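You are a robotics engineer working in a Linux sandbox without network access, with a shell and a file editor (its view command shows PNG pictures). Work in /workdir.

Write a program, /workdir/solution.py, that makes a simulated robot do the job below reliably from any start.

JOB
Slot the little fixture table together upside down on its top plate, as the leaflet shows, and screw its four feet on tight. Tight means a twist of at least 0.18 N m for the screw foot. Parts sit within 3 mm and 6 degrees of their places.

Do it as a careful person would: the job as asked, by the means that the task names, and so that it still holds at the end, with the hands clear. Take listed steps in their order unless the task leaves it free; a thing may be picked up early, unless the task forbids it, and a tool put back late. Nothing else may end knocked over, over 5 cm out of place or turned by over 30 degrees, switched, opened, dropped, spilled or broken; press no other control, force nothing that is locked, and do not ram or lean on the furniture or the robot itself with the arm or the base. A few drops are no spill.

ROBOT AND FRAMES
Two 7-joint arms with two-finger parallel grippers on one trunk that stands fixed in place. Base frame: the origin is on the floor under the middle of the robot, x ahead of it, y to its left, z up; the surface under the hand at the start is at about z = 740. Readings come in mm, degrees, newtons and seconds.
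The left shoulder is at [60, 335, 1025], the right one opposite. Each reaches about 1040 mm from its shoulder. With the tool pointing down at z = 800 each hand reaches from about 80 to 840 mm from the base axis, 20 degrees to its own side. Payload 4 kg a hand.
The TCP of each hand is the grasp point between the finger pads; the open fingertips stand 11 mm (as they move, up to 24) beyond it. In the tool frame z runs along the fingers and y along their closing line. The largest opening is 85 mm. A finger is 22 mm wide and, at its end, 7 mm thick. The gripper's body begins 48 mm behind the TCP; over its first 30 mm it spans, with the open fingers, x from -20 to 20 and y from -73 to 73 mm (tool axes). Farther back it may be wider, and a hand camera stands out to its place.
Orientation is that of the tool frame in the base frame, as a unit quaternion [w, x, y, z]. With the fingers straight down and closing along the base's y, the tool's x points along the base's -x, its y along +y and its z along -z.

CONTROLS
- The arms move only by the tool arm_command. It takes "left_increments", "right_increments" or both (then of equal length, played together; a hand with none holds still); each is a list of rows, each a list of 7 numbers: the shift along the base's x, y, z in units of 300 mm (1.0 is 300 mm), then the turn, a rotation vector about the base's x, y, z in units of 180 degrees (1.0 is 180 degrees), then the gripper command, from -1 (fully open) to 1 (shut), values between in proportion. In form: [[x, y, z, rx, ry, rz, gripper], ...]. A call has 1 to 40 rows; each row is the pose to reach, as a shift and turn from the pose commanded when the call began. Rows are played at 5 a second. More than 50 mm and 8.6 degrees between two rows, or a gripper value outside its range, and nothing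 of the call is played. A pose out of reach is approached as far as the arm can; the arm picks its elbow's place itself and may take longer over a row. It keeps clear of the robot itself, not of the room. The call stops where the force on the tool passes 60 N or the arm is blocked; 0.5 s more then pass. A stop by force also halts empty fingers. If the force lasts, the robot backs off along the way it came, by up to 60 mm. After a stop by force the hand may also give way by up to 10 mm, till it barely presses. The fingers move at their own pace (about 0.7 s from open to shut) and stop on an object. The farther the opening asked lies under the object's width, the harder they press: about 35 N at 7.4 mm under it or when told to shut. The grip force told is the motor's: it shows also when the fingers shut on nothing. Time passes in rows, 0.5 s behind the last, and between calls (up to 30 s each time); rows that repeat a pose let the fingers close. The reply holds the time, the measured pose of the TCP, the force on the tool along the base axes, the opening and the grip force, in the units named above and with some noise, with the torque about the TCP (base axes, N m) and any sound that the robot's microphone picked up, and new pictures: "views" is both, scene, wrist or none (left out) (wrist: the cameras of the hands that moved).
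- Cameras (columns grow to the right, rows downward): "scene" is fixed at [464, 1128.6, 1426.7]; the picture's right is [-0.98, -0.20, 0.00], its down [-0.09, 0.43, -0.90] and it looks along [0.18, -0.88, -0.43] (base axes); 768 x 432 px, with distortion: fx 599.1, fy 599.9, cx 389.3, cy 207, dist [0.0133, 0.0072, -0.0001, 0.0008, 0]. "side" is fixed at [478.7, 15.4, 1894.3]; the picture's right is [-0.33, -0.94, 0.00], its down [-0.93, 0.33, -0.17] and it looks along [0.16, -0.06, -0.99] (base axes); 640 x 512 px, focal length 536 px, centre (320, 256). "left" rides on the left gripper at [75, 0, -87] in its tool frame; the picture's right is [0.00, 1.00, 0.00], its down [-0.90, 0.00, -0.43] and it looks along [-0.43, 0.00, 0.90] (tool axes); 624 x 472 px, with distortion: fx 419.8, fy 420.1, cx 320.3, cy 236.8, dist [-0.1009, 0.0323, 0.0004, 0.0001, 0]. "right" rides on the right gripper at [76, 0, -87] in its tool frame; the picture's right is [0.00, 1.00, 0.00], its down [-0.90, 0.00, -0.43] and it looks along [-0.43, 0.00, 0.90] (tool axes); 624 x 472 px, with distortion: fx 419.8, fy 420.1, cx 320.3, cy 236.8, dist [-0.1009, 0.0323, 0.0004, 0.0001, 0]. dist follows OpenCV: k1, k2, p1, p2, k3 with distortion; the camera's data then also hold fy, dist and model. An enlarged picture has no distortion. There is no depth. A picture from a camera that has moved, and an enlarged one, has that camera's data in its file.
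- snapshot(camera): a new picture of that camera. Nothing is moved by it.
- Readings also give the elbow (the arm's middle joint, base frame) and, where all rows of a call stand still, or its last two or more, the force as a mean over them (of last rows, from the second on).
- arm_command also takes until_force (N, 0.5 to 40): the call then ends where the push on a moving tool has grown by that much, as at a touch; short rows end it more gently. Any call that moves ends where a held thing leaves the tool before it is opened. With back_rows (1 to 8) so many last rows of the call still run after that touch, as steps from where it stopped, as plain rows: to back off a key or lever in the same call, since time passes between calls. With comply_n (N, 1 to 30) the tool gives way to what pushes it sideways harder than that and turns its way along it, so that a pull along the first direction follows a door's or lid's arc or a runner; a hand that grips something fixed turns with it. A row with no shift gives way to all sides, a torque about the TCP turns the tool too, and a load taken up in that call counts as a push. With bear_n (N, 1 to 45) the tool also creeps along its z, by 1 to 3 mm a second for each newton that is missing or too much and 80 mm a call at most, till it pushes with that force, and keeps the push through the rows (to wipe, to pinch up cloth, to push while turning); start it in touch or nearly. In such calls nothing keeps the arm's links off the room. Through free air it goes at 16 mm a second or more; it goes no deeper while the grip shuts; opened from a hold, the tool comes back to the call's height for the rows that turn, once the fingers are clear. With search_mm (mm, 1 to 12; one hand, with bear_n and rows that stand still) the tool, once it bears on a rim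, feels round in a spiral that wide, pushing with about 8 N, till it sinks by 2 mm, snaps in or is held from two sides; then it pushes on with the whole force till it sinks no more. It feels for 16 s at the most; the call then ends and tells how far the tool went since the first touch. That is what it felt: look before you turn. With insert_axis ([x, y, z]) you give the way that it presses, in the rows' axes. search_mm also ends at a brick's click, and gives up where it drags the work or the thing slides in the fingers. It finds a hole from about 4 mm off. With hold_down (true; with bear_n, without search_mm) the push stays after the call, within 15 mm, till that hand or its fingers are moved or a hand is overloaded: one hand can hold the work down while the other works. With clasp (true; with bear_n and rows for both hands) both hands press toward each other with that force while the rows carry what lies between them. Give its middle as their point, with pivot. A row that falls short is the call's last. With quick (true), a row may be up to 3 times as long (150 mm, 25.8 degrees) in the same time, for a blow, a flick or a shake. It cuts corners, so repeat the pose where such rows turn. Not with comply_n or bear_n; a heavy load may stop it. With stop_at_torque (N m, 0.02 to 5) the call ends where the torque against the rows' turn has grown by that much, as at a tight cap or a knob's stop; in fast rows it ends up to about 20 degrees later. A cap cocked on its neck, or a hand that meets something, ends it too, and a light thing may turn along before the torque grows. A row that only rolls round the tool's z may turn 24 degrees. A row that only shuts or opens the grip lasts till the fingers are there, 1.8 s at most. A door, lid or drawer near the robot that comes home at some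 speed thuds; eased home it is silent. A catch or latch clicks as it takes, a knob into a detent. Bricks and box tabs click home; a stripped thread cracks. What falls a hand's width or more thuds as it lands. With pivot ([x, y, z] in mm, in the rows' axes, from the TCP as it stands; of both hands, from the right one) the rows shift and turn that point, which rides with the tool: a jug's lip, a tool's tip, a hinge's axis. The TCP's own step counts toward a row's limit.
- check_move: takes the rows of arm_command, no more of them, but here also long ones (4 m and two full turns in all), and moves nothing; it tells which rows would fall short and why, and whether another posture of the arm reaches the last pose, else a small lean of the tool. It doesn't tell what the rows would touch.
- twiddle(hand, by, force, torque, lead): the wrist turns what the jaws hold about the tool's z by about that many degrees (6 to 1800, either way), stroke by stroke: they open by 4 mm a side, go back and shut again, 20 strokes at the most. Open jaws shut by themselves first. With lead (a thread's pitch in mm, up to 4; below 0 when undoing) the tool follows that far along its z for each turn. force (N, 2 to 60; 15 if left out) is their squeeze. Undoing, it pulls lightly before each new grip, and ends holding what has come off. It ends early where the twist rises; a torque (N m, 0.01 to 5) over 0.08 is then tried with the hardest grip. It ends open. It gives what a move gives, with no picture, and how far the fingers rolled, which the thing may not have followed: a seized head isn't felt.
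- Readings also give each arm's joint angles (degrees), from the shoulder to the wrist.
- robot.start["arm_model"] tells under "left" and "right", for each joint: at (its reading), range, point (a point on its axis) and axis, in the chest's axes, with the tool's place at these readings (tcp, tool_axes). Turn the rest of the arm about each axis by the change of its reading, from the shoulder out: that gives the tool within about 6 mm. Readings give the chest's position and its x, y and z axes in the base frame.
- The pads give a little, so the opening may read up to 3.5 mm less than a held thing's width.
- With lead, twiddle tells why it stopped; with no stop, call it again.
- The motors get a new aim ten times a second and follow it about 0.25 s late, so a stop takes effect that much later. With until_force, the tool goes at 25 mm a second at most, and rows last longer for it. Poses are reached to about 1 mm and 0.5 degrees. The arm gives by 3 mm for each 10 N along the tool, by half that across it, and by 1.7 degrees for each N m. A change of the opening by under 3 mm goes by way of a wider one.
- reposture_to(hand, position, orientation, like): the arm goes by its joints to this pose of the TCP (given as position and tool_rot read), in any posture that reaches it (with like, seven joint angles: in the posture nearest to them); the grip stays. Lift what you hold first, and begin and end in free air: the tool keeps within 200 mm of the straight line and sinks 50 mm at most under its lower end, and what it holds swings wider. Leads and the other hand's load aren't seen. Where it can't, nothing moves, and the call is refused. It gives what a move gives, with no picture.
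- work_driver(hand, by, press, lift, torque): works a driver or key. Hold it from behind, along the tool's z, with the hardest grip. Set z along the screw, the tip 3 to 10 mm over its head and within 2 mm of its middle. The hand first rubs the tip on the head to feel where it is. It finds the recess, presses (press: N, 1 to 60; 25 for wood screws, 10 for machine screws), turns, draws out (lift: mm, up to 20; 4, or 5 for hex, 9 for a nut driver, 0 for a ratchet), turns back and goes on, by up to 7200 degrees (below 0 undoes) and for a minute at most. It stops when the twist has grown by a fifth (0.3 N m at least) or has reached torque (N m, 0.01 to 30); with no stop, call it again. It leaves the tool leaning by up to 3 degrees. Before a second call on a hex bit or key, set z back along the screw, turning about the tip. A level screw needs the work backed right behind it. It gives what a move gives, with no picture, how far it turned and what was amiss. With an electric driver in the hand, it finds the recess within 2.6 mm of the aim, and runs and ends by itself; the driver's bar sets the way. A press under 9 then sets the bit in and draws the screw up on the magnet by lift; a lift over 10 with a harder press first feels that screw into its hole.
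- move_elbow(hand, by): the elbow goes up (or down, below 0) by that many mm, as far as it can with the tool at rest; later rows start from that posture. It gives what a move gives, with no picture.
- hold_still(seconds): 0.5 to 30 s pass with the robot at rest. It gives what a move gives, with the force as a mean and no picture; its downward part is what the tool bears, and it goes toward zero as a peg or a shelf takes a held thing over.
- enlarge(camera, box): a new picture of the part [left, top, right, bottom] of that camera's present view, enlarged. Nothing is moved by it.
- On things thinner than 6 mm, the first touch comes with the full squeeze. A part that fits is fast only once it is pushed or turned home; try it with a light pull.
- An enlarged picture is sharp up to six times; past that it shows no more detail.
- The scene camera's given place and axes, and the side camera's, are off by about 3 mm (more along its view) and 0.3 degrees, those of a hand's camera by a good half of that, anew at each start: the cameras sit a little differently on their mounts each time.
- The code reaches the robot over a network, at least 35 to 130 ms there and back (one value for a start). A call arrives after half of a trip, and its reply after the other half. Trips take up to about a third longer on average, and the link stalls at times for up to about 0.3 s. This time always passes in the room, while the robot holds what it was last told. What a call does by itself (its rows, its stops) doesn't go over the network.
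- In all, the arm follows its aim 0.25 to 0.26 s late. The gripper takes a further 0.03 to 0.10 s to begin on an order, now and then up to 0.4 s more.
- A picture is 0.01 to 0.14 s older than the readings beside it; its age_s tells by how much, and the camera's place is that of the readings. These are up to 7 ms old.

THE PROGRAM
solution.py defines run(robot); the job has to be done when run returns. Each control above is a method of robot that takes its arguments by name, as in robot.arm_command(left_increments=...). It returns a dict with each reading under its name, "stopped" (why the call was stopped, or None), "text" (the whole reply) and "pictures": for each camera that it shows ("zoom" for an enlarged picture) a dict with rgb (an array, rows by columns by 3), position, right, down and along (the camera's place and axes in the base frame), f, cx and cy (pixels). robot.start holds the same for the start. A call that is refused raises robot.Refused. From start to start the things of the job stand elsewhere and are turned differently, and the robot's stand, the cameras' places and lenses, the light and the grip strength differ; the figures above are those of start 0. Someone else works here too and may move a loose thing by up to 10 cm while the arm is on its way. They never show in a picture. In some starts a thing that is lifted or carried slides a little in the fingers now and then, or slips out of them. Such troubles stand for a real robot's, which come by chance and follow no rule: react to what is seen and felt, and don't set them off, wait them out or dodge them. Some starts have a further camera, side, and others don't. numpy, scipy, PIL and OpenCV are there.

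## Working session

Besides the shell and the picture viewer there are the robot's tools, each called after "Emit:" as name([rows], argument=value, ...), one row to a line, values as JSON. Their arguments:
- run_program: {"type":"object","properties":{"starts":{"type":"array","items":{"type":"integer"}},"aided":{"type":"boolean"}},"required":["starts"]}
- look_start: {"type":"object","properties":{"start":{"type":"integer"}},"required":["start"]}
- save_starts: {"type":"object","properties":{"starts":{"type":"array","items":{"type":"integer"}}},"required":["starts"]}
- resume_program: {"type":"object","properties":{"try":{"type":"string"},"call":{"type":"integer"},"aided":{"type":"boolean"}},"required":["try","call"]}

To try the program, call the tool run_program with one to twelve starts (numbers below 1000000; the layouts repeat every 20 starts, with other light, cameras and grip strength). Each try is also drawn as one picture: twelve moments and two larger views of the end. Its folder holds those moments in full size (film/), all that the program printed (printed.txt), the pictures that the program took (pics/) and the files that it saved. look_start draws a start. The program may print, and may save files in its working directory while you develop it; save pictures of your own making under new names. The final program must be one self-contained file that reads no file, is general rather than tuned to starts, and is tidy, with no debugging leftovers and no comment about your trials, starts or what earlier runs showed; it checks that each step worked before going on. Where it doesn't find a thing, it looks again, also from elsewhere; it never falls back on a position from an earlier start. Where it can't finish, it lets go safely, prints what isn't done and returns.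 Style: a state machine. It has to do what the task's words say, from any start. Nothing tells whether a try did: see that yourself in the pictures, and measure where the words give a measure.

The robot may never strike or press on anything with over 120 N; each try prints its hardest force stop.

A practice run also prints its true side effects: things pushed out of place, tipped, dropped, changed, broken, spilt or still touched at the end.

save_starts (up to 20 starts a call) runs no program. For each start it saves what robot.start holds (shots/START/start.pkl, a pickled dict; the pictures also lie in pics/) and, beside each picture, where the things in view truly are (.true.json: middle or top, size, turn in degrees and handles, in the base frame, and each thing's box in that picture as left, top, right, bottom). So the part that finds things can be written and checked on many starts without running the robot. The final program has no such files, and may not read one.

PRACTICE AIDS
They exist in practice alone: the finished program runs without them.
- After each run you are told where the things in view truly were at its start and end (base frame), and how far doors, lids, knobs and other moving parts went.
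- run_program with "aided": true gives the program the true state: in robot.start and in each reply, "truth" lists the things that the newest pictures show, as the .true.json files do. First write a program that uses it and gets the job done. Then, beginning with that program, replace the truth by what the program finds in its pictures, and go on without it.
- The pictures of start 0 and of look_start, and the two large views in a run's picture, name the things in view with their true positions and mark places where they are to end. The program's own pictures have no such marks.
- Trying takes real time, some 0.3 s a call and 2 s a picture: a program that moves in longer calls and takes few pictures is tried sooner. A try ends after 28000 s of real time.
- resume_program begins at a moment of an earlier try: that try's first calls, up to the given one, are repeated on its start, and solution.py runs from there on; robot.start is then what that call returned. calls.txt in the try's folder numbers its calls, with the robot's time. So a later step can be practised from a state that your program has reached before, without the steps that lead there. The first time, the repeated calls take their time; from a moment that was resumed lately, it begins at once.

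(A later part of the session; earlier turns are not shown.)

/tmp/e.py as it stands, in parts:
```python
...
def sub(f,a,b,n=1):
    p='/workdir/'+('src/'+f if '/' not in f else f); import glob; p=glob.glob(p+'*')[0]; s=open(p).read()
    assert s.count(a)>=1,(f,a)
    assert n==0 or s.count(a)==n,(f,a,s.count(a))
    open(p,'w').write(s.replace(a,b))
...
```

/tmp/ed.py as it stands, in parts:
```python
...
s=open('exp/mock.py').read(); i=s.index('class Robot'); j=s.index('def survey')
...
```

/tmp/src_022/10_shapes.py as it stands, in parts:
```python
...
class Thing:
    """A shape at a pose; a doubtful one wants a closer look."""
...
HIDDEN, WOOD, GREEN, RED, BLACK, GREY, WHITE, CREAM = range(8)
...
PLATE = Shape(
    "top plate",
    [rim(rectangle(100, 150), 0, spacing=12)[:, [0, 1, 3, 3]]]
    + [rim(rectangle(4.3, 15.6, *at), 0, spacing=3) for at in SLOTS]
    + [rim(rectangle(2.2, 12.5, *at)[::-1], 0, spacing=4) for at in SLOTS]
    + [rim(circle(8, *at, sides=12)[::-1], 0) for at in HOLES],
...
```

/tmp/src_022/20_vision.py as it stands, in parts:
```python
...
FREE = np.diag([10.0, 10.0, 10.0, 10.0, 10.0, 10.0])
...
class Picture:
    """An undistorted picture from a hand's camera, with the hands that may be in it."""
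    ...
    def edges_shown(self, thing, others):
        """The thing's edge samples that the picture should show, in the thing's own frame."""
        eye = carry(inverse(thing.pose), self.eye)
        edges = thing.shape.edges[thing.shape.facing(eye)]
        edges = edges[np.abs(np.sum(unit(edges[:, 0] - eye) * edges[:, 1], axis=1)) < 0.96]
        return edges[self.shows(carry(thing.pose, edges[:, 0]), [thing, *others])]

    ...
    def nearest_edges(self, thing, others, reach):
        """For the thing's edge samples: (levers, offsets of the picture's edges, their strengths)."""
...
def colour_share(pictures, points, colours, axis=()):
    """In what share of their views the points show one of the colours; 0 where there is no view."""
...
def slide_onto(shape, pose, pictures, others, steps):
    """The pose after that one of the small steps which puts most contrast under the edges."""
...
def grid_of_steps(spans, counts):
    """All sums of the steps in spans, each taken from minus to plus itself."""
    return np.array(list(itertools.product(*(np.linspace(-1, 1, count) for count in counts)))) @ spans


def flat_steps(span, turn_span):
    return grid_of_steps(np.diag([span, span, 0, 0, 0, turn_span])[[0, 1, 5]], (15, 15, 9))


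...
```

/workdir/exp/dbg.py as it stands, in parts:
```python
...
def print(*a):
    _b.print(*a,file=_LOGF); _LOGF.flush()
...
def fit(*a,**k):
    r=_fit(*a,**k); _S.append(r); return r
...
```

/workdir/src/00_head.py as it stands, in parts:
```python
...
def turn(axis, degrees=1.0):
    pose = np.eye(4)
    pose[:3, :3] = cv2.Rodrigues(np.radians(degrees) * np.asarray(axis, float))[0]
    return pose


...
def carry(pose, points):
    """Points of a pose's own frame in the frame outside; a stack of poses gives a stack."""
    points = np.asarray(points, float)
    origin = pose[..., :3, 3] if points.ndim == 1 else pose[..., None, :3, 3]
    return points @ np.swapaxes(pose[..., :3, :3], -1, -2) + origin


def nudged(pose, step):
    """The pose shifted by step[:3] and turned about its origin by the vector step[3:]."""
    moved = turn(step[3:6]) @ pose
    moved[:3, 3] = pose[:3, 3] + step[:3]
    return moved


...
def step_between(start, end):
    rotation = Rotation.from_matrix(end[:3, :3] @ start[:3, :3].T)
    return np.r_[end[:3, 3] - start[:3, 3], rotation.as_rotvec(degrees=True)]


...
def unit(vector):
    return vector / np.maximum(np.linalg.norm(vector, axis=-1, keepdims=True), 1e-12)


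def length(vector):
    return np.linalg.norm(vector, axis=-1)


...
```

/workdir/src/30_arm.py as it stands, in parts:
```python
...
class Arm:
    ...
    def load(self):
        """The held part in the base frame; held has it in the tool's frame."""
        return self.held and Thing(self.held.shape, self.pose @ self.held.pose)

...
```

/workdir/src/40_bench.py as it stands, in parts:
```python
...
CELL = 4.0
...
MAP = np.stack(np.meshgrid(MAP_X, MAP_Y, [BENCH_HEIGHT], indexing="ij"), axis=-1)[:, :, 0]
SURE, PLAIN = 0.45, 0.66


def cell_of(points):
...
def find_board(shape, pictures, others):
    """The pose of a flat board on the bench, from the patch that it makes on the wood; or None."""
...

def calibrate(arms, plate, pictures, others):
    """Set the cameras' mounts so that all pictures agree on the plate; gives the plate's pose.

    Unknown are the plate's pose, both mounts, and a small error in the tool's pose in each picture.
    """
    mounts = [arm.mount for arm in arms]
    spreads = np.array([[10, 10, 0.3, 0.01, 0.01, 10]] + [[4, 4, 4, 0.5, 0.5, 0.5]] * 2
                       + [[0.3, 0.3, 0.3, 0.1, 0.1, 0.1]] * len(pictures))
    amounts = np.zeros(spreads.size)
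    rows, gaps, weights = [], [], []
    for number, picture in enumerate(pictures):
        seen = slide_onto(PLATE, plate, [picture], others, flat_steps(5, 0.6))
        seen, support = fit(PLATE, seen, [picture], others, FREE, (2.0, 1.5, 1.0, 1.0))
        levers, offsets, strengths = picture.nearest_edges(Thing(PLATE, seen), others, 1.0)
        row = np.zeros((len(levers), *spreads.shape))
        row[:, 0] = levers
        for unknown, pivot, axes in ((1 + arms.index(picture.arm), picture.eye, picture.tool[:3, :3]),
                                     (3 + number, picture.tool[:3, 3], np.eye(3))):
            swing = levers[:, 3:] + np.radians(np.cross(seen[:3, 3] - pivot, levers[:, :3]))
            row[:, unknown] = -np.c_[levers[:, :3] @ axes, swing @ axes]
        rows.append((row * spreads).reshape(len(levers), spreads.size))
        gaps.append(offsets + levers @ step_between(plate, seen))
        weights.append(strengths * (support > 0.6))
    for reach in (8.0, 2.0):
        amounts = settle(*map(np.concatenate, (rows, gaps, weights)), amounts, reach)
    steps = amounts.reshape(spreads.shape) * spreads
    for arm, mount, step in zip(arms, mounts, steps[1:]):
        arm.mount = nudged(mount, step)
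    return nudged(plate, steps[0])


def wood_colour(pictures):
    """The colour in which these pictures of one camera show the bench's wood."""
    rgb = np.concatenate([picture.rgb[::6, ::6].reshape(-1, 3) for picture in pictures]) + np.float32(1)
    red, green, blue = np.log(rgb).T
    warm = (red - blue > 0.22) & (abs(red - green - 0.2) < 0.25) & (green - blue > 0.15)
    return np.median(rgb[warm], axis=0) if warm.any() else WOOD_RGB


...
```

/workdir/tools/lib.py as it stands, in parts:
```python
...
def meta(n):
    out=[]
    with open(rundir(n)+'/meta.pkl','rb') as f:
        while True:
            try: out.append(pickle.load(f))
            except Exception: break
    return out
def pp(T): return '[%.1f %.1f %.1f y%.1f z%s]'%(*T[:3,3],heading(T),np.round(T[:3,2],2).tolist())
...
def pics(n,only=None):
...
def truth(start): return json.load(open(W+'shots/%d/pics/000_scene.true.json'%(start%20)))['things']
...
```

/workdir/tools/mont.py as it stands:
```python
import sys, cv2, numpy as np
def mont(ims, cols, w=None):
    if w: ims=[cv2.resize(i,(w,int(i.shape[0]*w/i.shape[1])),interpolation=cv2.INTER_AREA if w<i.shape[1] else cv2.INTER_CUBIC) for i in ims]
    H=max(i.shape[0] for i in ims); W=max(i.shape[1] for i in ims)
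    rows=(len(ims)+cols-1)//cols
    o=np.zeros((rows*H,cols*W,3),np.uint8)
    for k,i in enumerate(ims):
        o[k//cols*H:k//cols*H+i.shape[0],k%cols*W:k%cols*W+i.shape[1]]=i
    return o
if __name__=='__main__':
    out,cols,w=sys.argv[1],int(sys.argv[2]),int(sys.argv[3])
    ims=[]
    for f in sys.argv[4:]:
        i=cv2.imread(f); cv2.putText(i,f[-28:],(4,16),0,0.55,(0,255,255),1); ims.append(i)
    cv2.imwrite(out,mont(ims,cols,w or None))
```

```bash
cd /workdir && grep -n "mounts\|thing\|SEARCH\|table \|STATE survey" runs/022_start4/log.txt | head -90 | cut -c1-200
```

```text
1:STATE survey #2 seat None t0 real2 cpu1 mem100
30:  table True 0.68 [700.4 -9.5 746.0 y-0] 
48:  mounts [0.09, -3.45, -1.9, -0.54, 0.2, -0.26] [0.37, 1.29, -1.45, 0.02, -0.05, 0.01] [700.1 -10.2 745.9 y-0]
60:  SEARCH stub leg [843.8 126.5 780.0 y36] 0.67 [555.9 340.9 785.5 y83 t1>-173] 0.67 [534.6 159.8 754.8 y-38 t90>164] 0.65 [654.2 453.5 774.2 y73 t1>172] 0.65 | next (790 224 0.45*0.86) (788 254 0.4
61:  SEARCH screw foot [716.6 -484.2 755.4 y92 t47>-83] 0.80 [914.5 -319.2 750.0 y149] 0.75 [622.9 -142.2 755.9 y60] 0.66 [517.7 -107.4 750.0 y148] 0.65 | next (1016 -608 0.36*1.00) (972 -608 0.35*1.0
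117:  SEARCH stub leg [655.7 452.3 777.1 y71 t3>151] 0.59 [535.0 159.8 754.8 y-91 t90>164] 0.55 | next (554 286 0.33*0.74) (555 308 0.32*0.71)
118:  SEARCH screw foot [716.6 -484.1 755.5 y94 t47>-84] 0.77 [517.7 -107.4 750.0 y147] 0.72 [623.0 -142.2 755.9 y90] 0.68 | next (973 -608 0.29*1.00) (998 -609 0.28*1.00)
119:  thing table [700.1 -10.2 745.9 y-0]
120:  thing cross rib rack [676.7 -348.2 752.0 y7]
121:  thing long rib rack [680.4 295.1 752.0 y1]
122:  thing leaflet [901.3 83.2 744.0 y-4 t60>176]
123:  thing cross rib [607.6 -250.3 774.0 y8]
124:  thing cross rib [612.1 -284.9 774.0 y8]
125:  thing cross rib [616.7 -319.6 774.0 y8]
126:  thing cross rib [621.2 -354.4 774.0 y8]
127:  thing cross rib [625.6 -389.1 774.0 y7]
128:  thing tie bar [753.5 -301.4 762.0 y98]
129:  thing tie bar [807.1 -294.4 762.0 y97]
130:  thing long rib [681.2 202.3 778.0 y1]
131:  thing long rib [679.9 236.8 778.0 y1]
132:  thing long rib [679.7 271.6 778.0 y1]
133:  thing long rib [679.0 306.6 778.0 y1]
134:  thing stub leg [844.0 126.9 780.0 y36]
135:  thing stub leg [554.9 341.4 785.5 y83 t1>-173]
136:  thing screw foot [915.0 -319.5 750.0 y149]
137:  thing stub leg [655.7 452.3 777.1 y71 t3>151]
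138:  thing stub leg [535.0 159.8 754.8 y-91 t90>164]
139:  thing screw foot [716.6 -484.1 755.5 y94 t47>-84]
140:  thing screw foot [517.7 -107.4 750.0 y147]
141:  thing screw foot [623.0 -142.2 755.9 y90]
210:Setback: reposture_to was refused: it found no way there; nothing moved.
217:Setback: reposture_to was refused: it found no way there; nothing moved.
224:Setback: reposture_to was refused: it found no way there; nothing moved.
231:Setback: reposture_to was refused: it found no way there; nothing moved.
238:Setback: reposture_to was refused: it found no way there; nothing moved.
244:STATE survey #141 seat 0 t337 real777 cpu161 mem420
269:  table True 0.80 [699.4 -10.1 745.9 y-0] [-0.8  0.1 -0. ]
294:  SEARCH stub leg [654.8 452.9 774.2 y73 t1>151] 0.70 | next (531 155 0.42*1.00) (531 155 0.34*1.00)
295:  SEARCH screw foot [716.8 -484.0 754.6 y92 t47>-83] 0.79 | next (761 -428 0.52*0.63) (903 -315 0.41*0.69)
345:  SEARCH stub leg [531.4 157.4 759.5 y63 t89>-22] 0.45 | next (791 264 0.36*0.82) (563 260 0.30*0.83)
346:  SEARCH screw foot [716.7 -483.4 754.3 y120 t37>-80] 0.69 | next (1025 -605 0.37*1.00) (1049 -605 0.33*1.00)
347:  thing table [699.4 -10.1 745.9 y-0]
348:  thing cross rib rack [676.8 -348.2 752.0 y8]
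349:  thing long rib rack [678.6 294.6 752.0 y1]
350:  thing leaflet [902.3 83.4 744.0 y-4 t60>176]
351:  thing cross rib [607.1 -250.1 774.0 y7]
352:  thing cross rib [611.6 -284.7 774.0 y8]
353:  thing cross rib [616.2 -319.4 774.0 y8]
354:  thing cross rib [620.7 -354.1 774.0 y7]
355:  thing cross rib [625.6 -388.8 774.0 y8]
356:  thing tie bar [753.2 -301.4 762.0 y98]
357:  thing tie bar [806.8 -294.4 762.0 y97]
358:  thing long rib [680.7 202.1 778.0 y1]
359:  thing long rib [680.2 237.1 778.0 y1]
360:  thing long rib [679.9 272.0 778.0 y1]
361:  thing long rib [679.2 306.6 778.0 y1]
362:  thing stub leg [554.6 340.9 785.5 y83 t1>-173]
363:  thing screw foot [914.8 -319.2 750.0 y149]
364:  thing screw foot [764.6 -427.7 762.0 y135]
365:  thing screw foot [652.9 371.0 762.0 y165]
366:  thing stub leg [795.9 451.7 780.0 y166]
367:  thing stub leg [654.9 453.0 774.2 y73 t1>150]
368:  thing stub leg [531.4 157.4 759.5 y63 t89>-22]
369:  thing screw foot [716.7 -483.4 754.3 y120 t37>-80]
390:STATE survey #215 seat 0 t517 real1226 cpu273 mem435
415:  table True 0.78 [699.2 -10.2 745.9 y-0] [-0.1 -0.   0.1]
442:  SEARCH stub leg | next (602 255 0.48*0.74) (538 468 0.43*0.80)
443:  SEARCH screw foot [716.2 -483.1 756.4 y87 t44>-93] 0.73 | next (649 373 0.36*1.00) (649 373 0.32*1.00)
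497:  SEARCH long rib | next (713 304 0.35*1.00) (647 304 0.35*1.00)
498:  SEARCH stub leg | next (538 466 0.48*0.80) (627 293 0.37*0.90)
499:  SEARCH screw foot [716.4 -483.6 755.2 y86 t45>-91] 0.74 | next (648 376 0.24*1.00) (648 376 0.23*0.96)
500:  thing table [699.2 -10.2 745.9 y-0]
501:  thing cross rib rack [676.1 -348.7 752.0 y8]
502:  thing long rib rack [680.1 295.2 752.0 y1]
503:  thing leaflet [902.2 83.8 744.0 y-4 t60>176]
504:  thing cross rib [606.9 -250.1 774.0 y7]
505:  thing cross rib [611.3 -284.7 774.0 y7]
506:  thing cross rib [615.9 -319.4 774.0 y8]
507:  thing cross rib [620.6 -354.2 774.0 y8]
508:  thing cross rib [625.3 -388.9 774.0 y8]
509:  thing tie bar [752.9 -301.4 762.0 y98]
510:  thing tie bar [806.4 -294.4 762.0 y98]
511:  thing long rib [680.3 202.5 778.0 y1]
512:  thing long rib [679.7 237.0 778.0 y1]
513:  thing long rib [679.8 271.1 778.0 y1]
514:  thing stub leg [554.8 341.6 785.5 y79 t1>-177]
515:  thing screw foot [914.6 -319.5 750.0 y149]
516:  thing screw foot [764.3 -427.9 762.0 y135]
517:  thing screw foot [651.1 371.2 762.0 y165]
518:  thing stub leg [797.3 452.0 780.0 y166]
```

```bash
cd /workdir && cat > /tmp/a.py <<'E'
exec(open('/workdir/tools/lib.py').read())
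for q in truth(4): print(q['name'],q.get('centre'),q.get('size'),q.get('turn'))
E
python3 /tmp/a.py; sed -n 1,118p runs/022_start4/log.txt | grep picture | awk '{printf "%s%s ",$1,$2}'; tools/see 22 4 620 4 6 8 10 12 14
```

```text
long rib [680.0, 307.0, 775.0] [288.0, 4.0, 41.0] None
long rib [680.0, 272.0, 775.0] [288.0, 4.0, 41.0] None
long rib [681.0, 237.0, 775.0] [288.0, 4.0, 41.0] None
long rib [681.0, 202.0, 775.0] [288.0, 4.0, 41.0] None
cross rib [608.0, -250.0, 774.0] [188.0, 4.0, 36.0] None
cross rib [612.0, -285.0, 774.0] [188.0, 4.0, 36.0] None
cross rib [617.0, -320.0, 774.0] [188.0, 4.0, 36.0] None
cross rib [621.0, -354.0, 774.0] [188.0, 4.0, 36.0] None
cross rib [626.0, -389.0, 774.0] [188.0, 4.0, 36.0] None
stub leg [527.0, 162.0, 755.0] [30.0, 30.0, 98.0] None
stub leg [845.0, 128.0, 789.0] [30.0, 30.0, 98.0] None
stub leg [655.0, 455.0, 789.0] [30.0, 30.0, 98.0] None
stub leg [555.0, 342.0, 801.0] [30.0, 30.0, 98.0] None
tie bar [754.0, -302.0, 762.0] [156.0, 24.0, 6.0] None
tie bar [807.0, -295.0, 762.0] [156.0, 24.0, 6.0] None
screw foot [623.0, -142.0, 755.0] [34.0, 34.0, 19.0] None
#6l #8l #10l #12l #14l #16l #20r #22r #24r #26r #28r #30r #32l #34l #36l #38l #41r #43r #45r #47r #49l #51l #53l #56l #58l #60l #62l #64l #66r #68r #70r #72r #74r #76r #78r #80r #82r #84r #86r #88r Traceback (most recent call last):
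  File "/workdir/tools/see", line 5, in <module>
    ims=[drawn(P[n],P[n].bench.things()+P[n].bench.loads) for n in ns]
               ~^^^
KeyError: 4
```

View /workdir/v/a.png

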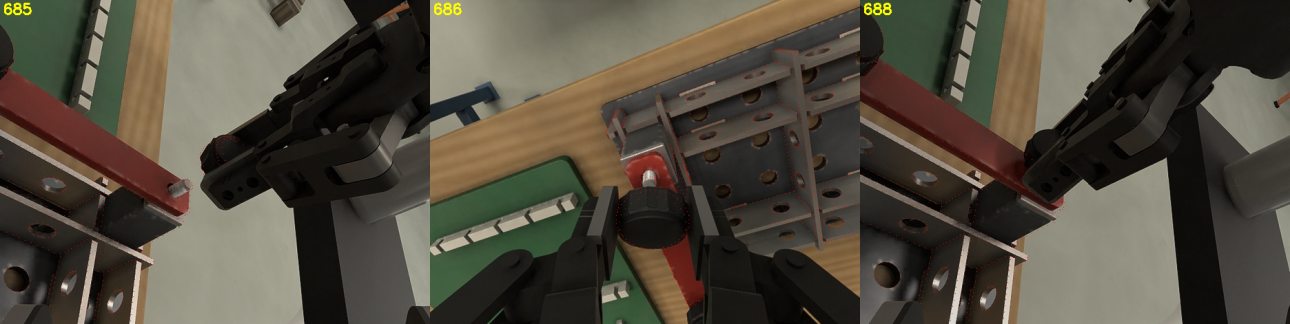

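```bash
cd /workdir && tools/see 22 4 640 49 51 53 56 && python3 -c "
import json
for h in ('left','right'):
    d=json.load(open('/workdir/shots/4/pics/000_%s.json'%h)); print(d)"; ls runs/022_start4 | grep -v "^p[0-9]"; ls runs/022_start4/pics | head
```

```text
{'position': [422.4, 219.4, 1123.5], 'right': [0.0006, 1.0, -0.0007], 'down': [0.9021, -0.0002, 0.4315], 'along': [0.4315, -0.0009, -0.9021], 'f': 419.8, 'cx': 320.3, 'cy': 236.8, 'fy': 420.1, 'dist': [-0.1009, 0.0323, 0.0004, 0.0001, 0], 'model': 'radial', 'age_s': 0.112}
{'position': [434.7, -188.4, 1127.6], 'right': [0.001, 1.0, -0.0001], 'down': [0.9023, -0.0007, 0.4312], 'along': [0.4312, -0.0005, -0.9023], 'f': 419.8, 'cx': 320.3, 'cy': 236.8, 'fy': 420.1, 'dist': [-0.1009, 0.0323, 0.0004, 0.0001, 0], 'model': 'radial', 'age_s': 0.086}
calls.txt
film
film.png
log.txt
meta.pkl
pics
printed.txt
solution.py
000_left.json
000_left.png
000_right.json
000_right.png
000_scene.json
000_scene.png
000_side.json
000_side.png
001_left.json
001_left.png
```

View /workdir/v/a.png

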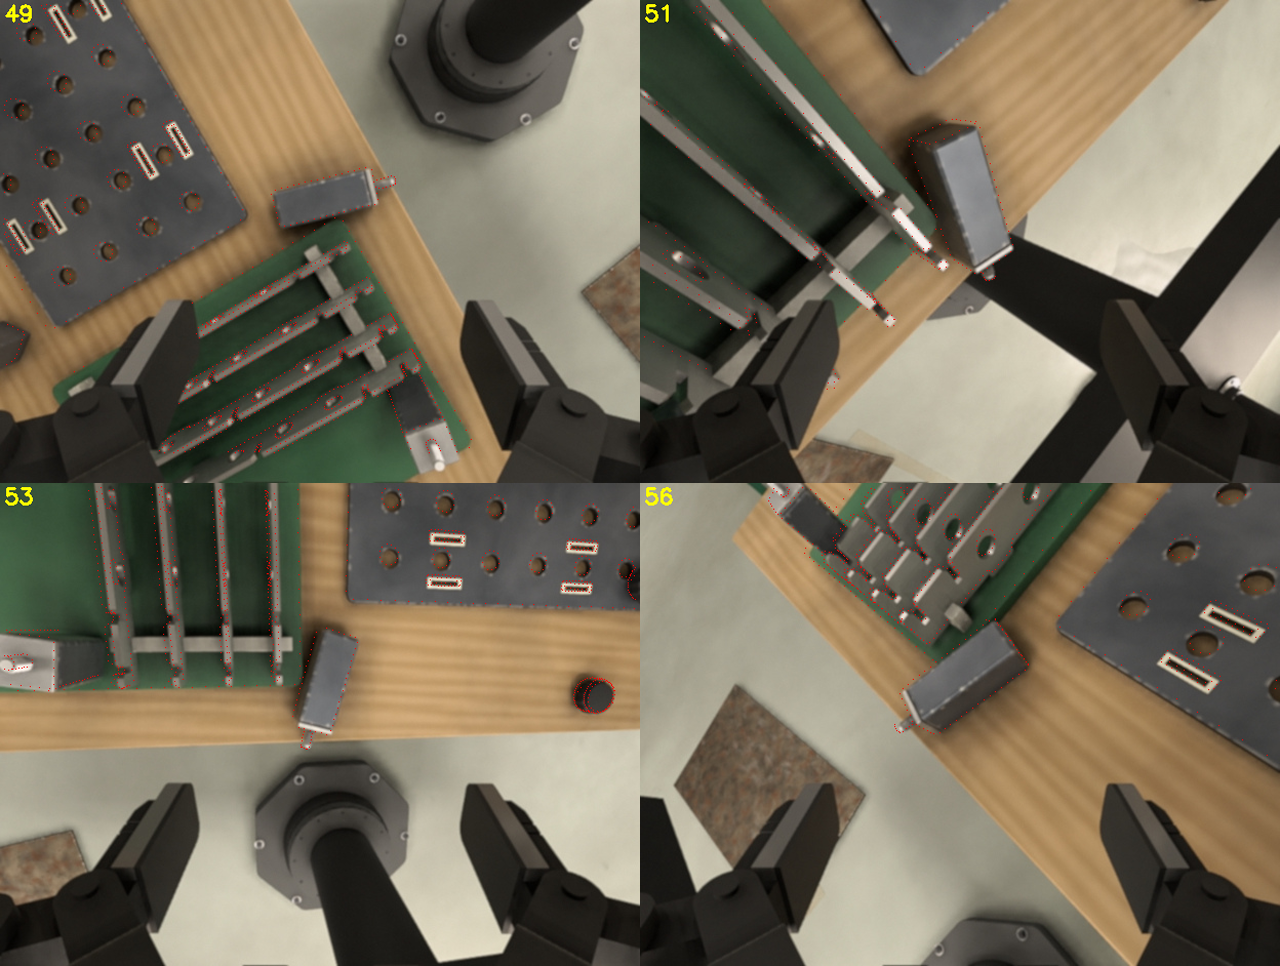

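```bash
cd /workdir && cat > /tmp/a.py <<'E'
exec(open('/workdir/tools/lib.py').read())
r,s=map(int,sys.argv[1:3])
M=meta((r,s)); end=min([n for k,n,d in M if k=='state' and d['name']=='choose']+[999])
P=pics((r,s),range(end+1)); last=list(P.values())[-1]; B=last.bench
for n,p in P.items():
    seen=slide_onto(PLATE,B.plate,[p],B.loose,flat_steps(5,.6))
    seen,sup=fit(PLATE,seen,[p],B.loose,FREE,(2,1.5,1,1))
    _,off,st=p.nearest_edges(Thing(PLATE,seen),B.loose,1.0)
    if len(off)>100: print(n,p.arm.name[0],len(off),'%.2f'%sup,step_between(B.plate,seen),'rms %.2f'%np.median(abs(off)))
E
python3 /tmp/a.py 22 4; grep mounts runs/02[0-2]*/log.txt | cut -c6-150
```

```text
8 l 337 0.86 [-1.97 -0.7  -2.67  0.71 -0.16  0.  ] rms 0.55
10 l 690 0.72 [-0.06 -1.84 -5.2  -0.53  0.56 -0.05] rms 0.60
12 l 554 0.73 [ 0.24 -2.08 -2.9   0.23  1.06 -0.11] rms 0.61
14 l 228 0.78 [-1.37  0.54 -0.37  1.19  1.06 -0.32] rms 0.59
22 r 384 0.93 [-0.32 -0.34  0.52 -0.52 -0.24 -0.15] rms 0.51
24 r 692 0.79 [ 0.78 -0.17 -0.71  0.43  0.49  0.14] rms 0.49
26 r 566 0.76 [-0.03 -0.13 -0.69  0.4   0.36  0.12] rms 0.50
28 r 255 0.83 [-0.83 -0.24  2.6   0.2   0.01  0.01] rms 0.49
32 l 682 0.61 [ 1.08  1.36 -1.93  1.07 -0.77  0.28] rms 0.66
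34 l 636 0.62 [-0.95  0.57 -2.25 -0.54  0.5   0.  ] rms 0.60
36 l 686 0.69 [-2.   -2.07 -3.93  0.03  0.48  0.1 ] rms 0.59
38 l 645 0.58 [ 0.99  0.26  0.11  0.45 -0.42  0.21] rms 0.56
41 r 686 0.85 [ 0.14 -0.15  0.11 -0.12  0.41 -0.01] rms 0.44
43 r 615 0.89 [-0.19 -0.09 -0.29 -0.14  0.02 -0.01] rms 0.39
45 r 683 0.84 [ 0.28 -0.14  0.4  -0.93 -0.09 -0.19] rms 0.43
47 r 674 0.81 [-0.33 -0.01 -0.2  -0.06  0.22 -0.01] rms 0.37
49 l 452 0.73 [-0.97  1.75 -3.84 -0.59 -0.67  0.24] rms 0.71
53 l 330 0.77 [-2.44 -3.55 -3.6  -1.29 -0.35 -0.18] rms 0.56
56 l 161 0.85 [-2.44  0.3  -0.19 -1.13 -0.49 -0.4 ] rms 0.36
60 l 546 0.79 [-0.95 -5.89 -0.27 -0.38  0.12  0.34] rms 0.83
64 l 289 0.62 [-2.44  6.78 -0.99  1.4  -0.93  1.6 ] rms 0.81
68 r 249 0.81 [-0.2   3.75  0.82  0.06  0.03 -0.11] rms 0.69
74 r 621 0.82 [ 0.49  0.31 -0.49  0.25  0.12  0.06] rms 0.46
76 r 403 0.77 [ 0.03 -0.1  -0.84  0.28  0.1  -0.15] rms 0.43
78 r 314 0.92 [-0.19  0.31 -0.84 -1.28  1.12  0.02] rms 0.39
80 r 417 0.81 [-0.   -0.09 -0.88 -0.15 -0.11  0.01] rms 0.34
82 r 396 0.92 [ 0.29  0.1   0.56  0.61 -0.82  0.13] rms 0.44
86 r 198 0.92 [-0.39 -0.01  0.71 -0.01  1.15  0.11] rms 0.35
88 r 301 0.90 [ 0.73 -0.23 -0.25 -0.2   0.38 -0.17] rms 0.42
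020_start1/log.txt:  mounts [0.9, -1.37, -1.69, 0.02, 0.23, 0.14] [2.32, 4.09, -2.9, 0.18, 0.0, -0.02] [699.9 40.2 745.9 y-0]
020_start1/log.txt:  mounts [0.07, 0.77, -0.08, 0.06, 0.01, 0.2] [0.16, -0.68, -0.68, -0.12, -0.01, 0.18] [626.8 39.8 746.0 y-0]
020_start13/log.txt:  mounts [1.13, 0.85, -3.04, 0.14, 0.1, 0.15] [1.64, -0.32, -2.0, 0.11, -0.19, 0.04] [700.3 40.0 745.8 y-0]
020_start13/log.txt:  mounts [0.82, 0.42, -0.39, -0.0, -0.14, 0.24] [0.44, 0.04, 0.03, -0.0, -0.06, 0.24] [628.9 40.1 745.7 y-0]
020_start19/log.txt:  mounts [1.57, -0.6, 1.33, 0.0, 0.01, -0.07] [-1.07, -0.17, 1.41, 0.15, -0.09, 0.2] [700.1 -60.2 745.9 y-0]
020_start19/log.txt:  mounts [-0.53, 0.07, -0.08, -0.0, 0.12, -0.11] [0.38, -0.13, 0.09, -0.0, -0.08, -0.07] [622.9 -59.3 745.9 y-0]
020_start6/log.txt:  mounts [1.64, -0.52, -1.23, -0.04, -0.02, -0.0] [-1.53, 1.64, -1.73, 0.12, 0.02, -0.18] [750.3 89.8 746.0 y-0]
020_start6/log.txt:  mounts [-0.06, -0.1, 0.01, -0.03, -0.03, -0.07] [0.55, -0.68, 0.31, -0.12, -0.14, -0.11] [603.3 81.1 745.8 y3]
021_start0/log.txt:  mounts [1.87, 1.15, -2.75, 0.2, -0.02, 0.05] [-2.78, -0.07, -1.47, 0.35, 0.03, 0.11] [700.3 -110.0 745.9 y-0]
021_start0/log.txt:  mounts [0.58, 0.08, 0.04, -0.01, -0.09, -0.08] [0.44, -1.53, -0.08, -0.24, -0.14, -0.09] [600.9 -108.8 746.0 y-1]
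021_start10/log.txt:  mounts [-0.01, -0.32, -3.38, 0.07, 0.3, 0.09] [1.17, -1.17, -3.0, 0.25, 0.06, -0.0] [700.5 -60.3 745.8 y-0]
021_start10/log.txt:  mounts [0.5, 0.39, -0.27, 0.0, -0.06, 0.11] [0.49, -0.32, -0.03, -0.07, -0.09, 0.1] [622.4 -60.1 745.7 y-0]
021_start11/log.txt:  mounts [-0.28, 0.55, 1.83, 0.02, 0.02, -0.02] [0.32, -0.73, 2.4, -0.03, 0.01, -0.06] [699.9 -60.1 746.0 y-0]
021_start12/log.txt:  mounts [-0.22, -0.37, -0.9, -0.13, -0.11, 0.17] [-2.91, -0.02, 3.03, 0.09, -0.13, 0.02] [699.8 -60.5 745.9 y0]
021_start12/log.txt:  mounts [-0.46, -0.33, -0.32, -0.06, 0.13, 0.03] [0.29, -0.26, -0.03, -0.01, -0.02, 0.06] [622.7 -60.3 746.0 y-0]
021_start17/log.txt:  mounts [1.14, -0.05, 0.13, 0.11, -0.02, -0.25] [-0.35, -1.25, -0.58, 0.06, 0.1, 0.14] [700.1 89.8 745.9 y-0]
021_start17/log.txt:  mounts [-0.16, 0.15, -0.01, 0.01, 0.08, -0.12] [0.75, -0.39, 0.4, -0.0, -0.14, -0.14] [605.4 89.6 745.9 y-0]
021_start3/log.txt:  mounts [-0.74, -1.21, -0.95, -0.11, -0.1, 0.0] [3.3, 2.81, -0.56, -0.11, 0.08, 0.18] [700.1 90.0 745.9 y-0]
021_start3/log.txt:  mounts [-0.12, 0.76, -0.06, 0.14, 0.03, -0.03] [0.8, -0.53, -0.22, -0.06, -0.13, -0.07] [608.0 89.6 745.9 y-0]
021_start7/log.txt:  mounts [-0.28, 1.46, -0.27, 0.04, 0.14, 0.1] [1.2, 0.87, -1.61, 0.17, -0.07, 0.1] [750.2 -110.3 745.9 y-0]
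021_start7/log.txt:  mounts [0.0, -0.33, -0.02, -0.14, -0.0, 0.11] [0.01, -0.53, -0.09, -0.1, 0.01, 0.03] [583.6 -86.8 745.9 y-10]
021_start9/log.txt:  mounts [-0.0, 0.27, 1.49, 0.16, 0.1, -0.08] [0.86, -0.19, -0.82, 0.3, 0.08, 0.11] [700.1 -10.2 746.0 y-0]
021_start9/log.txt:  mounts [-0.09, 0.16, -0.19, 0.01, -0.04, -0.01] [-0.14, -0.44, 0.0, -0.1, 0.03, 0.0] [639.6 -10.3 745.9 y-0]
022_start14/log.txt:  mounts [-1.47, 0.78, 1.33, -0.01, 0.14, -0.49] [0.18, -0.16, 0.42, 0.02, 0.14, -0.23] [700.1 -110.1 745.8 y-0]
022_start14/log.txt:  mounts [0.38, -0.18, -0.06, -0.12, -0.05, 0.05] [0.24, -0.1, 0.32, -0.0, -0.08, 0.09] [597.8 -109.9 745.8 y-0]
022_start15/log.txt:  mounts [-0.62, 0.63, 0.78, 0.09, 0.13, -0.14] [-0.01, -0.96, 1.28, 0.12, 0.06, -0.03] [700.0 -9.9 746.1 y-0]
022_start15/log.txt:  mounts [-0.45, 0.08, 0.27, -0.02, 0.05, 0.01] [-0.56, 0.37, 0.04, 0.12, 0.14, -0.06] [639.4 -9.6 745.9 y-0]
022_start16/log.txt:  mounts [-2.53, 0.22, 3.61, 0.01, 0.18, -0.11] [-0.89, 1.84, -1.33, 0.14, -0.21, 0.11] [700.0 39.7 745.7 y-0]
022_start16/log.txt:  mounts [0.48, 0.78, 0.04, 0.09, -0.07, 0.3] [0.3, 0.35, 0.33, 0.01, -0.08, 0.26] [628.1 40.5 745.7 y-1]
022_start18/log.txt:  mounts [-0.78, -0.01, 1.79, 0.0, 0.19, 0.24] [-2.06, -0.68, -1.7, -0.03, 0.05, 0.19] [699.9 -10.3 746.1 y-0]
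022_start18/log.txt:  mounts [0.08, -0.15, 0.12, -0.02, -0.03, -0.06] [-0.01, 0.01, 0.07, 0.06, 0.02, -0.06] [641.2 -10.2 745.9 y0]
022_start2/log.txt:  mounts [-0.0, -0.55, -0.59, 0.13, 0.16, -0.08] [1.65, -2.21, -1.29, -0.02, -0.18, 0.1] [699.9 -60.3 746.1 y-0]
022_start2/log.txt:  mounts [-0.44, -0.17, -0.22, -0.09, 0.06, 0.13] [-0.15, -0.27, 0.0, -0.04, 0.04, 0.12] [620.7 -60.3 746.1 y0]
022_start25/log.txt:  mounts [0.17, -2.76, -3.34, -0.03, 0.14, -0.25] [1.46, -0.66, 1.06, -0.04, 0.19, 0.0] [700.3 89.6 745.7 y-0]
022_start25/log.txt:  mounts [0.7, 0.73, -0.65, 0.05, -0.09, 0.05] [0.9, -0.05, 0.32, -0.03, -0.2, 0.07] [606.6 90.5 745.7 y-0]
022_start4/log.txt:  mounts [0.09, -3.45, -1.9, -0.54, 0.2, -0.26] [0.37, 1.29, -1.45, 0.02, -0.05, 0.01] [700.1 -10.2 745.9 y-0]
022_start4/log.txt:  mounts [1.29, 0.44, -2.79, -0.11, 0.05, 0.37] [-0.69, 0.21, -0.08, 0.01, 0.25, -0.01] [641.6 -10.3 745.8 y-0]
022_start51/log.txt:  mounts [-1.19, 0.8, 2.96, 0.02, -0.2, 0.07] [-0.55, 0.63, 2.05, -0.12, -0.09, -0.06] [699.9 -60.2 746.0 y-0]
022_start51/log.txt:  mounts [-0.19, 0.37, -0.07, -0.09, 0.04, 0.19] [-0.28, 0.14, -0.06, -0.01, 0.1, 0.2] [621.9 -59.7 746.0 y0]
022_start8/log.txt:  mounts [-2.97, -0.01, 1.84, 0.09, 0.08, 0.0] [1.68, -0.78, 0.48, 0.15, 0.03, 0.14] [699.8 -60.2 746.1 y-0]
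022_start8/log.txt:  mounts [-0.1, 0.34, -0.03, 0.02, 0.02, 0.08] [0.1, -0.21, 0.1, -0.05, -0.03, 0.06] [622.1 -61.1 746.0 y1]
```

```bash
cd /workdir && cat > /tmp/ba3.py <<'E'
exec(open('/workdir/tools/lib.py').read())
from scipy.optimize import least_squares
def proj(p,pts,intr,pose=None):
    pose=p.pose if pose is None else pose
    l=(pts-pose[:3,3])@pose[:3,:3]; u=l[:,:2]/l[:,2:]; r2=(u**2).sum(1,keepdims=True)
    return u*(1+intr[3]*r2)*p.focal*(1+intr[0])+p.centre+intr[1:3]
INTR={'left':np.zeros(4),'right':np.zeros(4)}
def project(self,points):
    intr=INTR[self.arm.name]
    local = (points - self.eye) @ self.pose[:3, :3]
    u=local[..., :2] / np.maximum(local[..., 2:], 1.0); r2=np.minimum((u**2).sum(-1,keepdims=True),2)
    return u*(1+intr[3]*r2)* self.focal*(1+intr[0]) + self.centre+intr[1:3]
Picture.project=project
for a in sys.argv[2:]:
  r,s=map(int,a.split(':')); free=float(sys.argv[1])
  M=meta((r,s)); end=min([n for k,n,d in M if k=='state' and d['name']=='choose']+[999])
  P=pics((r,s),range(end+1)); last=list(P.values())[-1]; B=last.bench
  for name in ('left','right'):
    V=[p for p in P.values() if p.arm.name==name and len(p.edges_shown(B.table,B.loose))>300]; arm=V[0].arm; m0=arm.mount; INTR[name]=np.zeros(4)
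    for it in range(3):
        obs=[];sups=[]
        for p in V:
            seen=slide_onto(PLATE,B.plate,[p],B.loose,flat_steps(5,.6))
            seen,sup=fit(PLATE,seen,[p],B.loose,FREE,(3,2,1.5,1,1)); sups.append(sup)
            e=p.edges_shown(Thing(PLATE,seen),B.loose); lev,off,st=p.nearest_edges(Thing(PLATE,seen),B.loose,1.0)
            w=carry(seen,e[:,0]); u=p.project(w+lev[:,:3]*off[:,None]); n=unit(p.project(w+e[:,1]@seen[:3,:3].T)-p.project(w))[:,::-1]*[1,-1]
            obs.append((e[:,0],u,n,st))
        def res(x):
            mount=nudged(m0,x[:6]); intr=x[6:10]*[.01,3,3,.01]*free; plate=nudged(B.plate,np.r_[x[10:12],0,0,0,x[12]]); out=[x[:6]/[4,4,4,.5,.5,.5],x[6:10],x[10:13]/3,x[13:]]
            for i,(p,(pts,u,n,st)) in enumerate(zip(V,obs)):
                pose=nudged(p.tool,x[13+6*i:19+6*i]*[.3,.3,.3,.1,.1,.1])@mount
                d=((proj(p,carry(plate,pts),intr,pose)-u)*n).sum(1); out.append(d/np.sqrt(1+d*d)*st*.5)
            return np.concatenate(out)
        x=least_squares(res,np.zeros(13+6*len(V)),max_nfev=12).x
        arm.mount=nudged(m0,x[:6]); INTR[name]=x[6:10]*[.01,3,3,.01]*free
    print(a,name,len(V),'sup %.2f'%np.mean(sups),x[:6],'intr',INTR[name]*[100,1,1,100],'plate',x[10:13],'tool rms %.2f'%x[13:].std())
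E
python3 /tmp/ba3.py 1 22:4 & python3 /tmp/ba3.py 0 22:4; wait
```

```text
22:4 left 10 sup 0.75 [ 3.75  1.47 -4.17  0.48  0.15  0.09] intr [-0.25 -0.54 -2.58  0.28] plate [-0.13 -0.15  0.02] tool rms 0.49
22:4 right 13 sup 0.85 [ 0.04 -0.29 -0.15 -0.02  0.14  0.02] intr [ 0.11 -0.23 -1.11 -0.11] plate [-0.   -0.03 -0.01] tool rms 0.28
22:4 left 10 sup 0.76 [ 3.62  2.04 -5.28  0.47 -0.09  0.12] intr [-0. -0. -0.  0.] plate [-0.14 -0.22  0.01] tool rms 0.44
22:4 right 13 sup 0.85 [-0.27 -0.18 -0.23 -0.03  0.04  0.  ] intr [ 0.  0.  0. -0.] plate [ 0.04 -0.05 -0.01] tool rms 0.29
```

```bash
cd /workdir && cat tools/e.py && cat > /tmp/ed.py <<'E'
exec(open('/workdir/tools/e.py').read())
sub('40','''def calibrate(arms, plate, pictures, others):
    """Set the cameras' mounts so that all pictures agree on the plate; gives the plate's pose.
''','''def calibrate(arms, plate, pictures, others):
    """Shift the cameras' mounts so that the pictures agree better on the plate; gives the plate's pose.
''')
sub('40','''        seen = slide_onto(PLATE, plate, [picture], others, flat_steps(5, 0.6))
        seen, support = fit(PLATE, seen, [picture], others, FREE, (2.0, 1.5, 1.0, 1.0))
''','''        seen = slide_onto(PLATE, plate, [picture], others, MISPLACEMENTS)
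        seen, support = fit(PLATE, seen, [picture], others, FREE, (2.0, 1.5, 1.0, 1.0))
''')
sub('40','''        weights.append(strengths * (support > 0.6))''','''        weights.append(strengths * np.clip(4 * support - 2, 0, 1))''')
sub('40','''SURE, PLAIN = 0.45, 0.66
''','''SURE, PLAIN = 0.45, 0.66
MISPLACEMENTS = grid_of_steps(np.diag([8, 8, 9, 0, 0, 0.5])[[0, 1, 2, 5]], (17, 17, 5, 3))
''')
E
python3 /tmp/ed.py; cat > /tmp/cal.py <<'E'
exec(open('/workdir/tools/lib.py').read())
rng=np.random.default_rng(int(sys.argv[1]))
for a in sys.argv[2:]:
  r,s=map(int,a.split(':'))
  M=meta((r,s)); ns=[n for k,n,d in M if k=='pic'][:20]
  V=list(pics((r,s),ns).values()); arms=[V[0].arm,V[0].arm.other]; m0=[x.mount for x in arms]
  for x in arms: x.wood=wood_colour([p for p in V[:12] if p.arm is x])
  ref=None
  for trial in range(3):
    for i,x in enumerate(arms): x.mount=m0[i] if ref is None else nudged(ref[i],rng.choice([-1,1],6)*[4.5,4.5,9,.4,.4,.4])
    plate=find_board(PLATE,V[:12],[]); t=time.time(); H=[]
    if plate is None: print(a,'no plate'); continue
    for it in range(4):
        b=[x.mount for x in arms]; plate=calibrate(arms,plate,V,[]); H.append(max(length(step_between(p,x.mount)*[1,1,1,5,5,5]) for p,x in zip(b,arms)))
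    if ref is None: ref=[x.mount for x in arms]
    print(a,np.round(H,1),*[np.round(step_between(p,x.mount),2).tolist() for p,x in zip(m0,arms)],'%.0fs'%(time.time()-t))
E
export OMP_NUM_THREADS=1; python3 /tmp/cal.py 1 22:4 22:25 20:1 & python3 /tmp/cal.py 2 22:16 21:0 20:13; wait
```

```text
import re,sys
def sub(f,a,b,n=1):
    p='/workdir/'+('src/'+f if '/' not in f else f); import glob; p=glob.glob(p+'*')[0]; s=open(p).read()
    assert s.count(a)>=1,(f,a)
    assert n==0 or s.count(a)==n,(f,a,s.count(a))
    open(p,'w').write(s.replace(a,b))
def between(f,a,z,b):
    "replace from a up to (not including) z"
    import glob; p=glob.glob('/workdir/src/'+f+'*')[0]; s=open(p).read()
    assert s.count(a)==1,(f,a,s.count(a)); i=s.index(a); j=s.index(z,i+1) if z else len(s)
    open(p,'w').write(s[:i]+b+s[j:])
22:16 [4.7 0.3 0.2 0.1] [-2.5, -0.01, 4.33, -0.04, 0.15, -0.09] [-0.83, 1.77, -0.87, 0.13, -0.23, 0.11] 4s
22:16 [10.9  1.   0.6  0.1] [-2.5, -0.01, 4.3, -0.03, 0.15, -0.09] [-0.83, 1.78, -0.9, 0.13, -0.23, 0.1] 4s
22:16 [10.9  2.   0.4  0.2] [-2.49, 0.01, 4.23, -0.03, 0.16, -0.09] [-0.9, 1.8, -1.01, 0.13, -0.21, 0.09] 4s
21:0 [3.6 0.3 0.4 0.1] [1.69, 1.31, -2.52, 0.21, -0.01, 0.07] [-2.73, -0.45, -1.36, 0.29, 0.01, 0.11] 4s
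21:0 [11.5  0.8  0.3  0.2] [1.7, 1.3, -2.57, 0.21, -0.01, 0.07] [-2.71, -0.49, -1.31, 0.29, -0.0, 0.12] 4s
21:0 [11.4  1.6  0.2  0.1] [1.65, 1.35, -2.53, 0.21, -0.01, 0.07] [-2.42, -0.41, -1.08, 0.31, -0.03, 0.09] 4s
20:13 [4.  0.7 0.1 0. ] [1.63, -0.05, -3.45, 0.0, 0.04, 0.08] [1.77, -0.48, -2.12, 0.09, -0.22, 0.03] 4s
20:13 [11.5  1.7  0.6  0. ] [1.65, -0.04, -3.38, 0.01, 0.03, 0.08] [1.77, -0.51, -2.06, 0.09, -0.22, 0.02] 4s
20:13 [1.2 0.7 0.1 0.8] [6.44, -2.89, -13.48, 0.35, 0.39, 0.14] [-3.08, 4.22, 6.81, 0.46, -0.62, -0.34] 1s
22:4 [8.3 0.3 0.4 0.4] [3.63, -1.74, -7.2, -0.16, 0.15, -0.08] [0.35, 1.05, -1.32, -0.04, -0.08, 0.04] 4s
22:4 [11.3  0.6  0.4  0.6] [3.57, -1.53, -7.16, -0.08, 0.14, -0.09] [0.36, 1.22, -1.29, 0.01, -0.06, 0.01] 4s
22:4 [11.3  1.3  0.6  0.4] [3.37, -2.23, -6.69, -0.2, 0.15, -0.15] [0.39, 1.25, -1.43, -0.01, -0.09, 0.05] 4s
22:25 [5.  0.1 0.  0. ] [0.92, -2.5, -3.92, 0.02, 0.05, -0.26] [1.53, -0.7, 0.89, -0.03, 0.19, -0.03] 4s
22:25 [11.6  0.2  0.   0. ] [0.92, -2.5, -3.92, 0.02, 0.05, -0.26] [1.53, -0.7, 0.9, -0.03, 0.19, -0.03] 3s
22:25 [11.6  1.6  0.1  0. ] [0.94, -2.49, -3.95, 0.02, 0.05, -0.26] [1.53, -0.69, 0.86, -0.03, 0.19, -0.03] 4s
20:1 [5.4 0.5 0.  0. ] [1.01, -1.03, -1.68, 0.09, 0.22, 0.14] [1.7, 3.4, -3.87, 0.07, 0.14, -0.04] 3s
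20:1 [11.4  0.3  0.   0. ] [1.02, -1.03, -1.69, 0.09, 0.22, 0.14] [1.7, 3.4, -3.88, 0.07, 0.14, -0.04] 3s
20:1 [11.2  1.8  0.1  0. ] [1.02, -1.01, -1.74, 0.09, 0.22, 0.14] [1.7, 3.41, -3.92, 0.07, 0.14, -0.04] 3s
```

```bash
cd /workdir && cat > /tmp/a.py <<'E'
exec(open('/workdir/tools/lib.py').read())
ims=[]
for d in sorted(glob.glob(W+'runs/02[012]_*')):
  M=meta(d); ns=[n for k,n,d_ in M if k=='pic'][:12]
  V=list(pics(d,ns).values()); arms=[V[0].arm,V[0].arm.other]
  for x in arms: x.wood=wood_colour([p for p in V[:12] if p.arm is x])
  shape=PLATE; top = MAP - shape.low[2] * Z
  own, wood = (colour_share(V, top, colours).astype(np.float32) for colours in (shape.colours, [WOOD]))
  ticks = np.arange(-54, 55) * CELL
  around = np.stack(np.meshgrid(ticks, ticks, [0], indexing="ij"), axis=-1)[:, :, 0]; S=[]
  for yaw in range(-90, 90, 2):
        out = (np.abs(carry(turn(Z, -yaw), around)) - shape.high)[..., :2].max(axis=-1)
        inside, brim, outside = (np.float32(zone / zone.sum()) for zone in (out < 0, abs(out + 6) < 6, abs(out - 8) < 6))
        S.append(cv2.filter2D(own, -1, inside) + cv2.filter2D(wood, -1, 2 * outside - brim - inside))
  S=np.max(S,0); b=MAP.reshape(-1,3)[S.argmax()]; S2=np.where(length(MAP-b)>150,S,-9)
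  print(d[-11:],b,S.max().round(2),MAP.reshape(-1,3)[S2.argmax()],S2.max().round(2))
E
python3 /tmp/a.py
```

```text
/020_start1 [700.  40. 740.] 2.77 [380.   0. 740.] 2.29
020_start13 [700.  40. 740.] 2.6 [380.  -4. 740.] 2.08
020_start19 [700. -64. 740.] 2.79 [380.   0. 740.] 2.26
/020_start6 [752.  88. 740.] 2.64 [920. 780. 740.] 2.14
/021_start0 [ 704. -116.  740.] 2.58 [380.   4. 740.] 1.77
021_start10 [700. -64. 740.] 2.62 [380.   0. 740.] 2.14
021_start11 [700. -60. 740.] 2.81 [380.   4. 740.] 2.28
021_start12 [700. -60. 740.] 2.71 [380.   0. 740.] 1.82
021_start17 [700.  88. 740.] 2.83 [380.   0. 740.] 2.27
/021_start3 [700.  92. 740.] 2.78 [864. 780. 740.] 2.11
/021_start7 [ 752. -112.  740.] 2.74 [904. 588. 740.] 1.66
/021_start9 [700. -12. 740.] 2.84 [380.   0. 740.] 2.26
022_start14 [ 700. -108.  740.] 2.67 [380. 224. 740.] 2.17
022_start15 [700. -12. 740.] 2.79 [380.   4. 740.] 2.28
022_start16 [700.  40. 740.] 2.75 [380. 220. 740.] 2.06
022_start18 [700. -12. 740.] 2.81 [380.   0. 740.] 2.02
/022_start2 [700. -64. 740.] 2.78 [380. 228. 740.] 2.02
022_start25 [700.  88. 740.] 2.83 [876. 780. 740.] 2.4
/022_start4 [700.  -8. 740.] 2.86 [380.  -4. 740.] 2.08
022_start51 [700. -60. 740.] 2.84 [380.   4. 740.] 2.14
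/022_start8 [700. -64. 740.] 2.82 [380. 220. 740.] 2.14
```

```bash
cd /workdir && cat > /tmp/a.py <<'E'
exec(open('/workdir/tools/lib.py').read())
rng=np.random.default_rng(0)
for a in ['20:13','22:25']:
  r,s=map(int,a.split(':'))
  M=meta((r,s)); ns=[n for k,n,d in M if k=='pic'][:12]
  V=list(pics((r,s),ns).values()); arms=[V[0].arm,V[0].arm.other]; m0=[x.mount for x in arms]
  for x in arms: x.wood=wood_colour([p for p in V[:12] if p.arm is x])
  E=[[[6.44, -2.89, -13.48, 0.35, 0.39, 0.14],[-3.08, 4.22, 6.81, 0.46, -0.62, -0.34]]]+[rng.choice([-1,1],(2,6))*[4.5,4.5,9,.4,.4,.4] for _ in range(8)]
  for e in E:
    for i,x in enumerate(arms): x.mount=nudged(m0[i],np.array(e[i]))
    p=find_board(PLATE,V,[]); print(a,p is not None and pp(p))
E
python3 /tmp/a.py
```

```text
20:13 [381.6 32.7 746.0 y0.0 z[0.0, 0.0, 1.0]]
20:13 [702.0 34.5 746.0 y0.1 z[-0.0, 0.0, 1.0]]
20:13 [706.7 41.4 746.0 y-0.7 z[-0.0, -0.0, 1.0]]
20:13 [700.1 48.6 746.0 y-0.3 z[-0.0, 0.0, 1.0]]
20:13 [689.3 39.3 746.0 y-0.0 z[0.0, -0.0, 1.0]]
20:13 [703.7 40.4 746.0 y0.3 z[0.0, 0.0, 1.0]]
20:13 [707.8 33.4 746.0 y0.1 z[0.0, 0.0, 1.0]]
20:13 [702.1 40.2 746.0 y0.6 z[0.0, 0.0, 1.0]]
20:13 [710.8 33.7 746.0 y-0.1 z[0.0, -0.0, 1.0]]
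22:25 [705.3 91.2 746.0 y-0.1 z[-0.0, -0.0, 1.0]]
22:25 [688.9 96.0 746.0 y0.1 z[0.0, -0.0, 1.0]]
22:25 [710.2 90.6 746.0 y-0.0 z[-0.0, 0.0, 1.0]]
22:25 [710.5 90.9 746.0 y-0.0 z[-0.0, -0.0, 1.0]]
22:25 [708.0 96.1 746.0 y0.3 z[-0.0, 0.0, 1.0]]
22:25 [690.8 93.8 746.0 y0.2 z[0.0, -0.0, 1.0]]
22:25 False
22:25 [694.9 97.0 746.0 y-0.3 z[0.0, 0.0, 1.0]]
22:25 [710.7 88.1 746.0 y0.2 z[-0.0, 0.0, 1.0]]
```

```bash
cd /workdir && grep -n "MISPLACEMENTS\|find_board" src/*.py tools/* exp/mock.py | cut -c1-170
```

```text
src/40_bench.py:9:MISPLACEMENTS = grid_of_steps(np.diag([8, 8, 9, 0, 0, 0.5])[[0, 1, 2, 5]], (17, 17, 5, 3))
src/40_bench.py:141:def find_board(shape, pictures, others):
src/40_bench.py:183:        seen = slide_onto(PLATE, plate, [picture], others, MISPLACEMENTS)
src/40_bench.py:213:    pose = find_board(shape, pictures, others)
src/60_job.py:114:        if not bench.follow_table(pictures, guesses=[find_board(PLATE, pictures, [])]):
tools/stock:16:    B=Bench(); B.plate=calibrate(arms,find_board(PLATE,P,[]),P,[]); B.take_stock(P)
exp/mock.py:7:    B=Bench(); B.plate=calibrate(arms,find_board(PLATE,P,[]),P,[]); B.take_stock(P)
```

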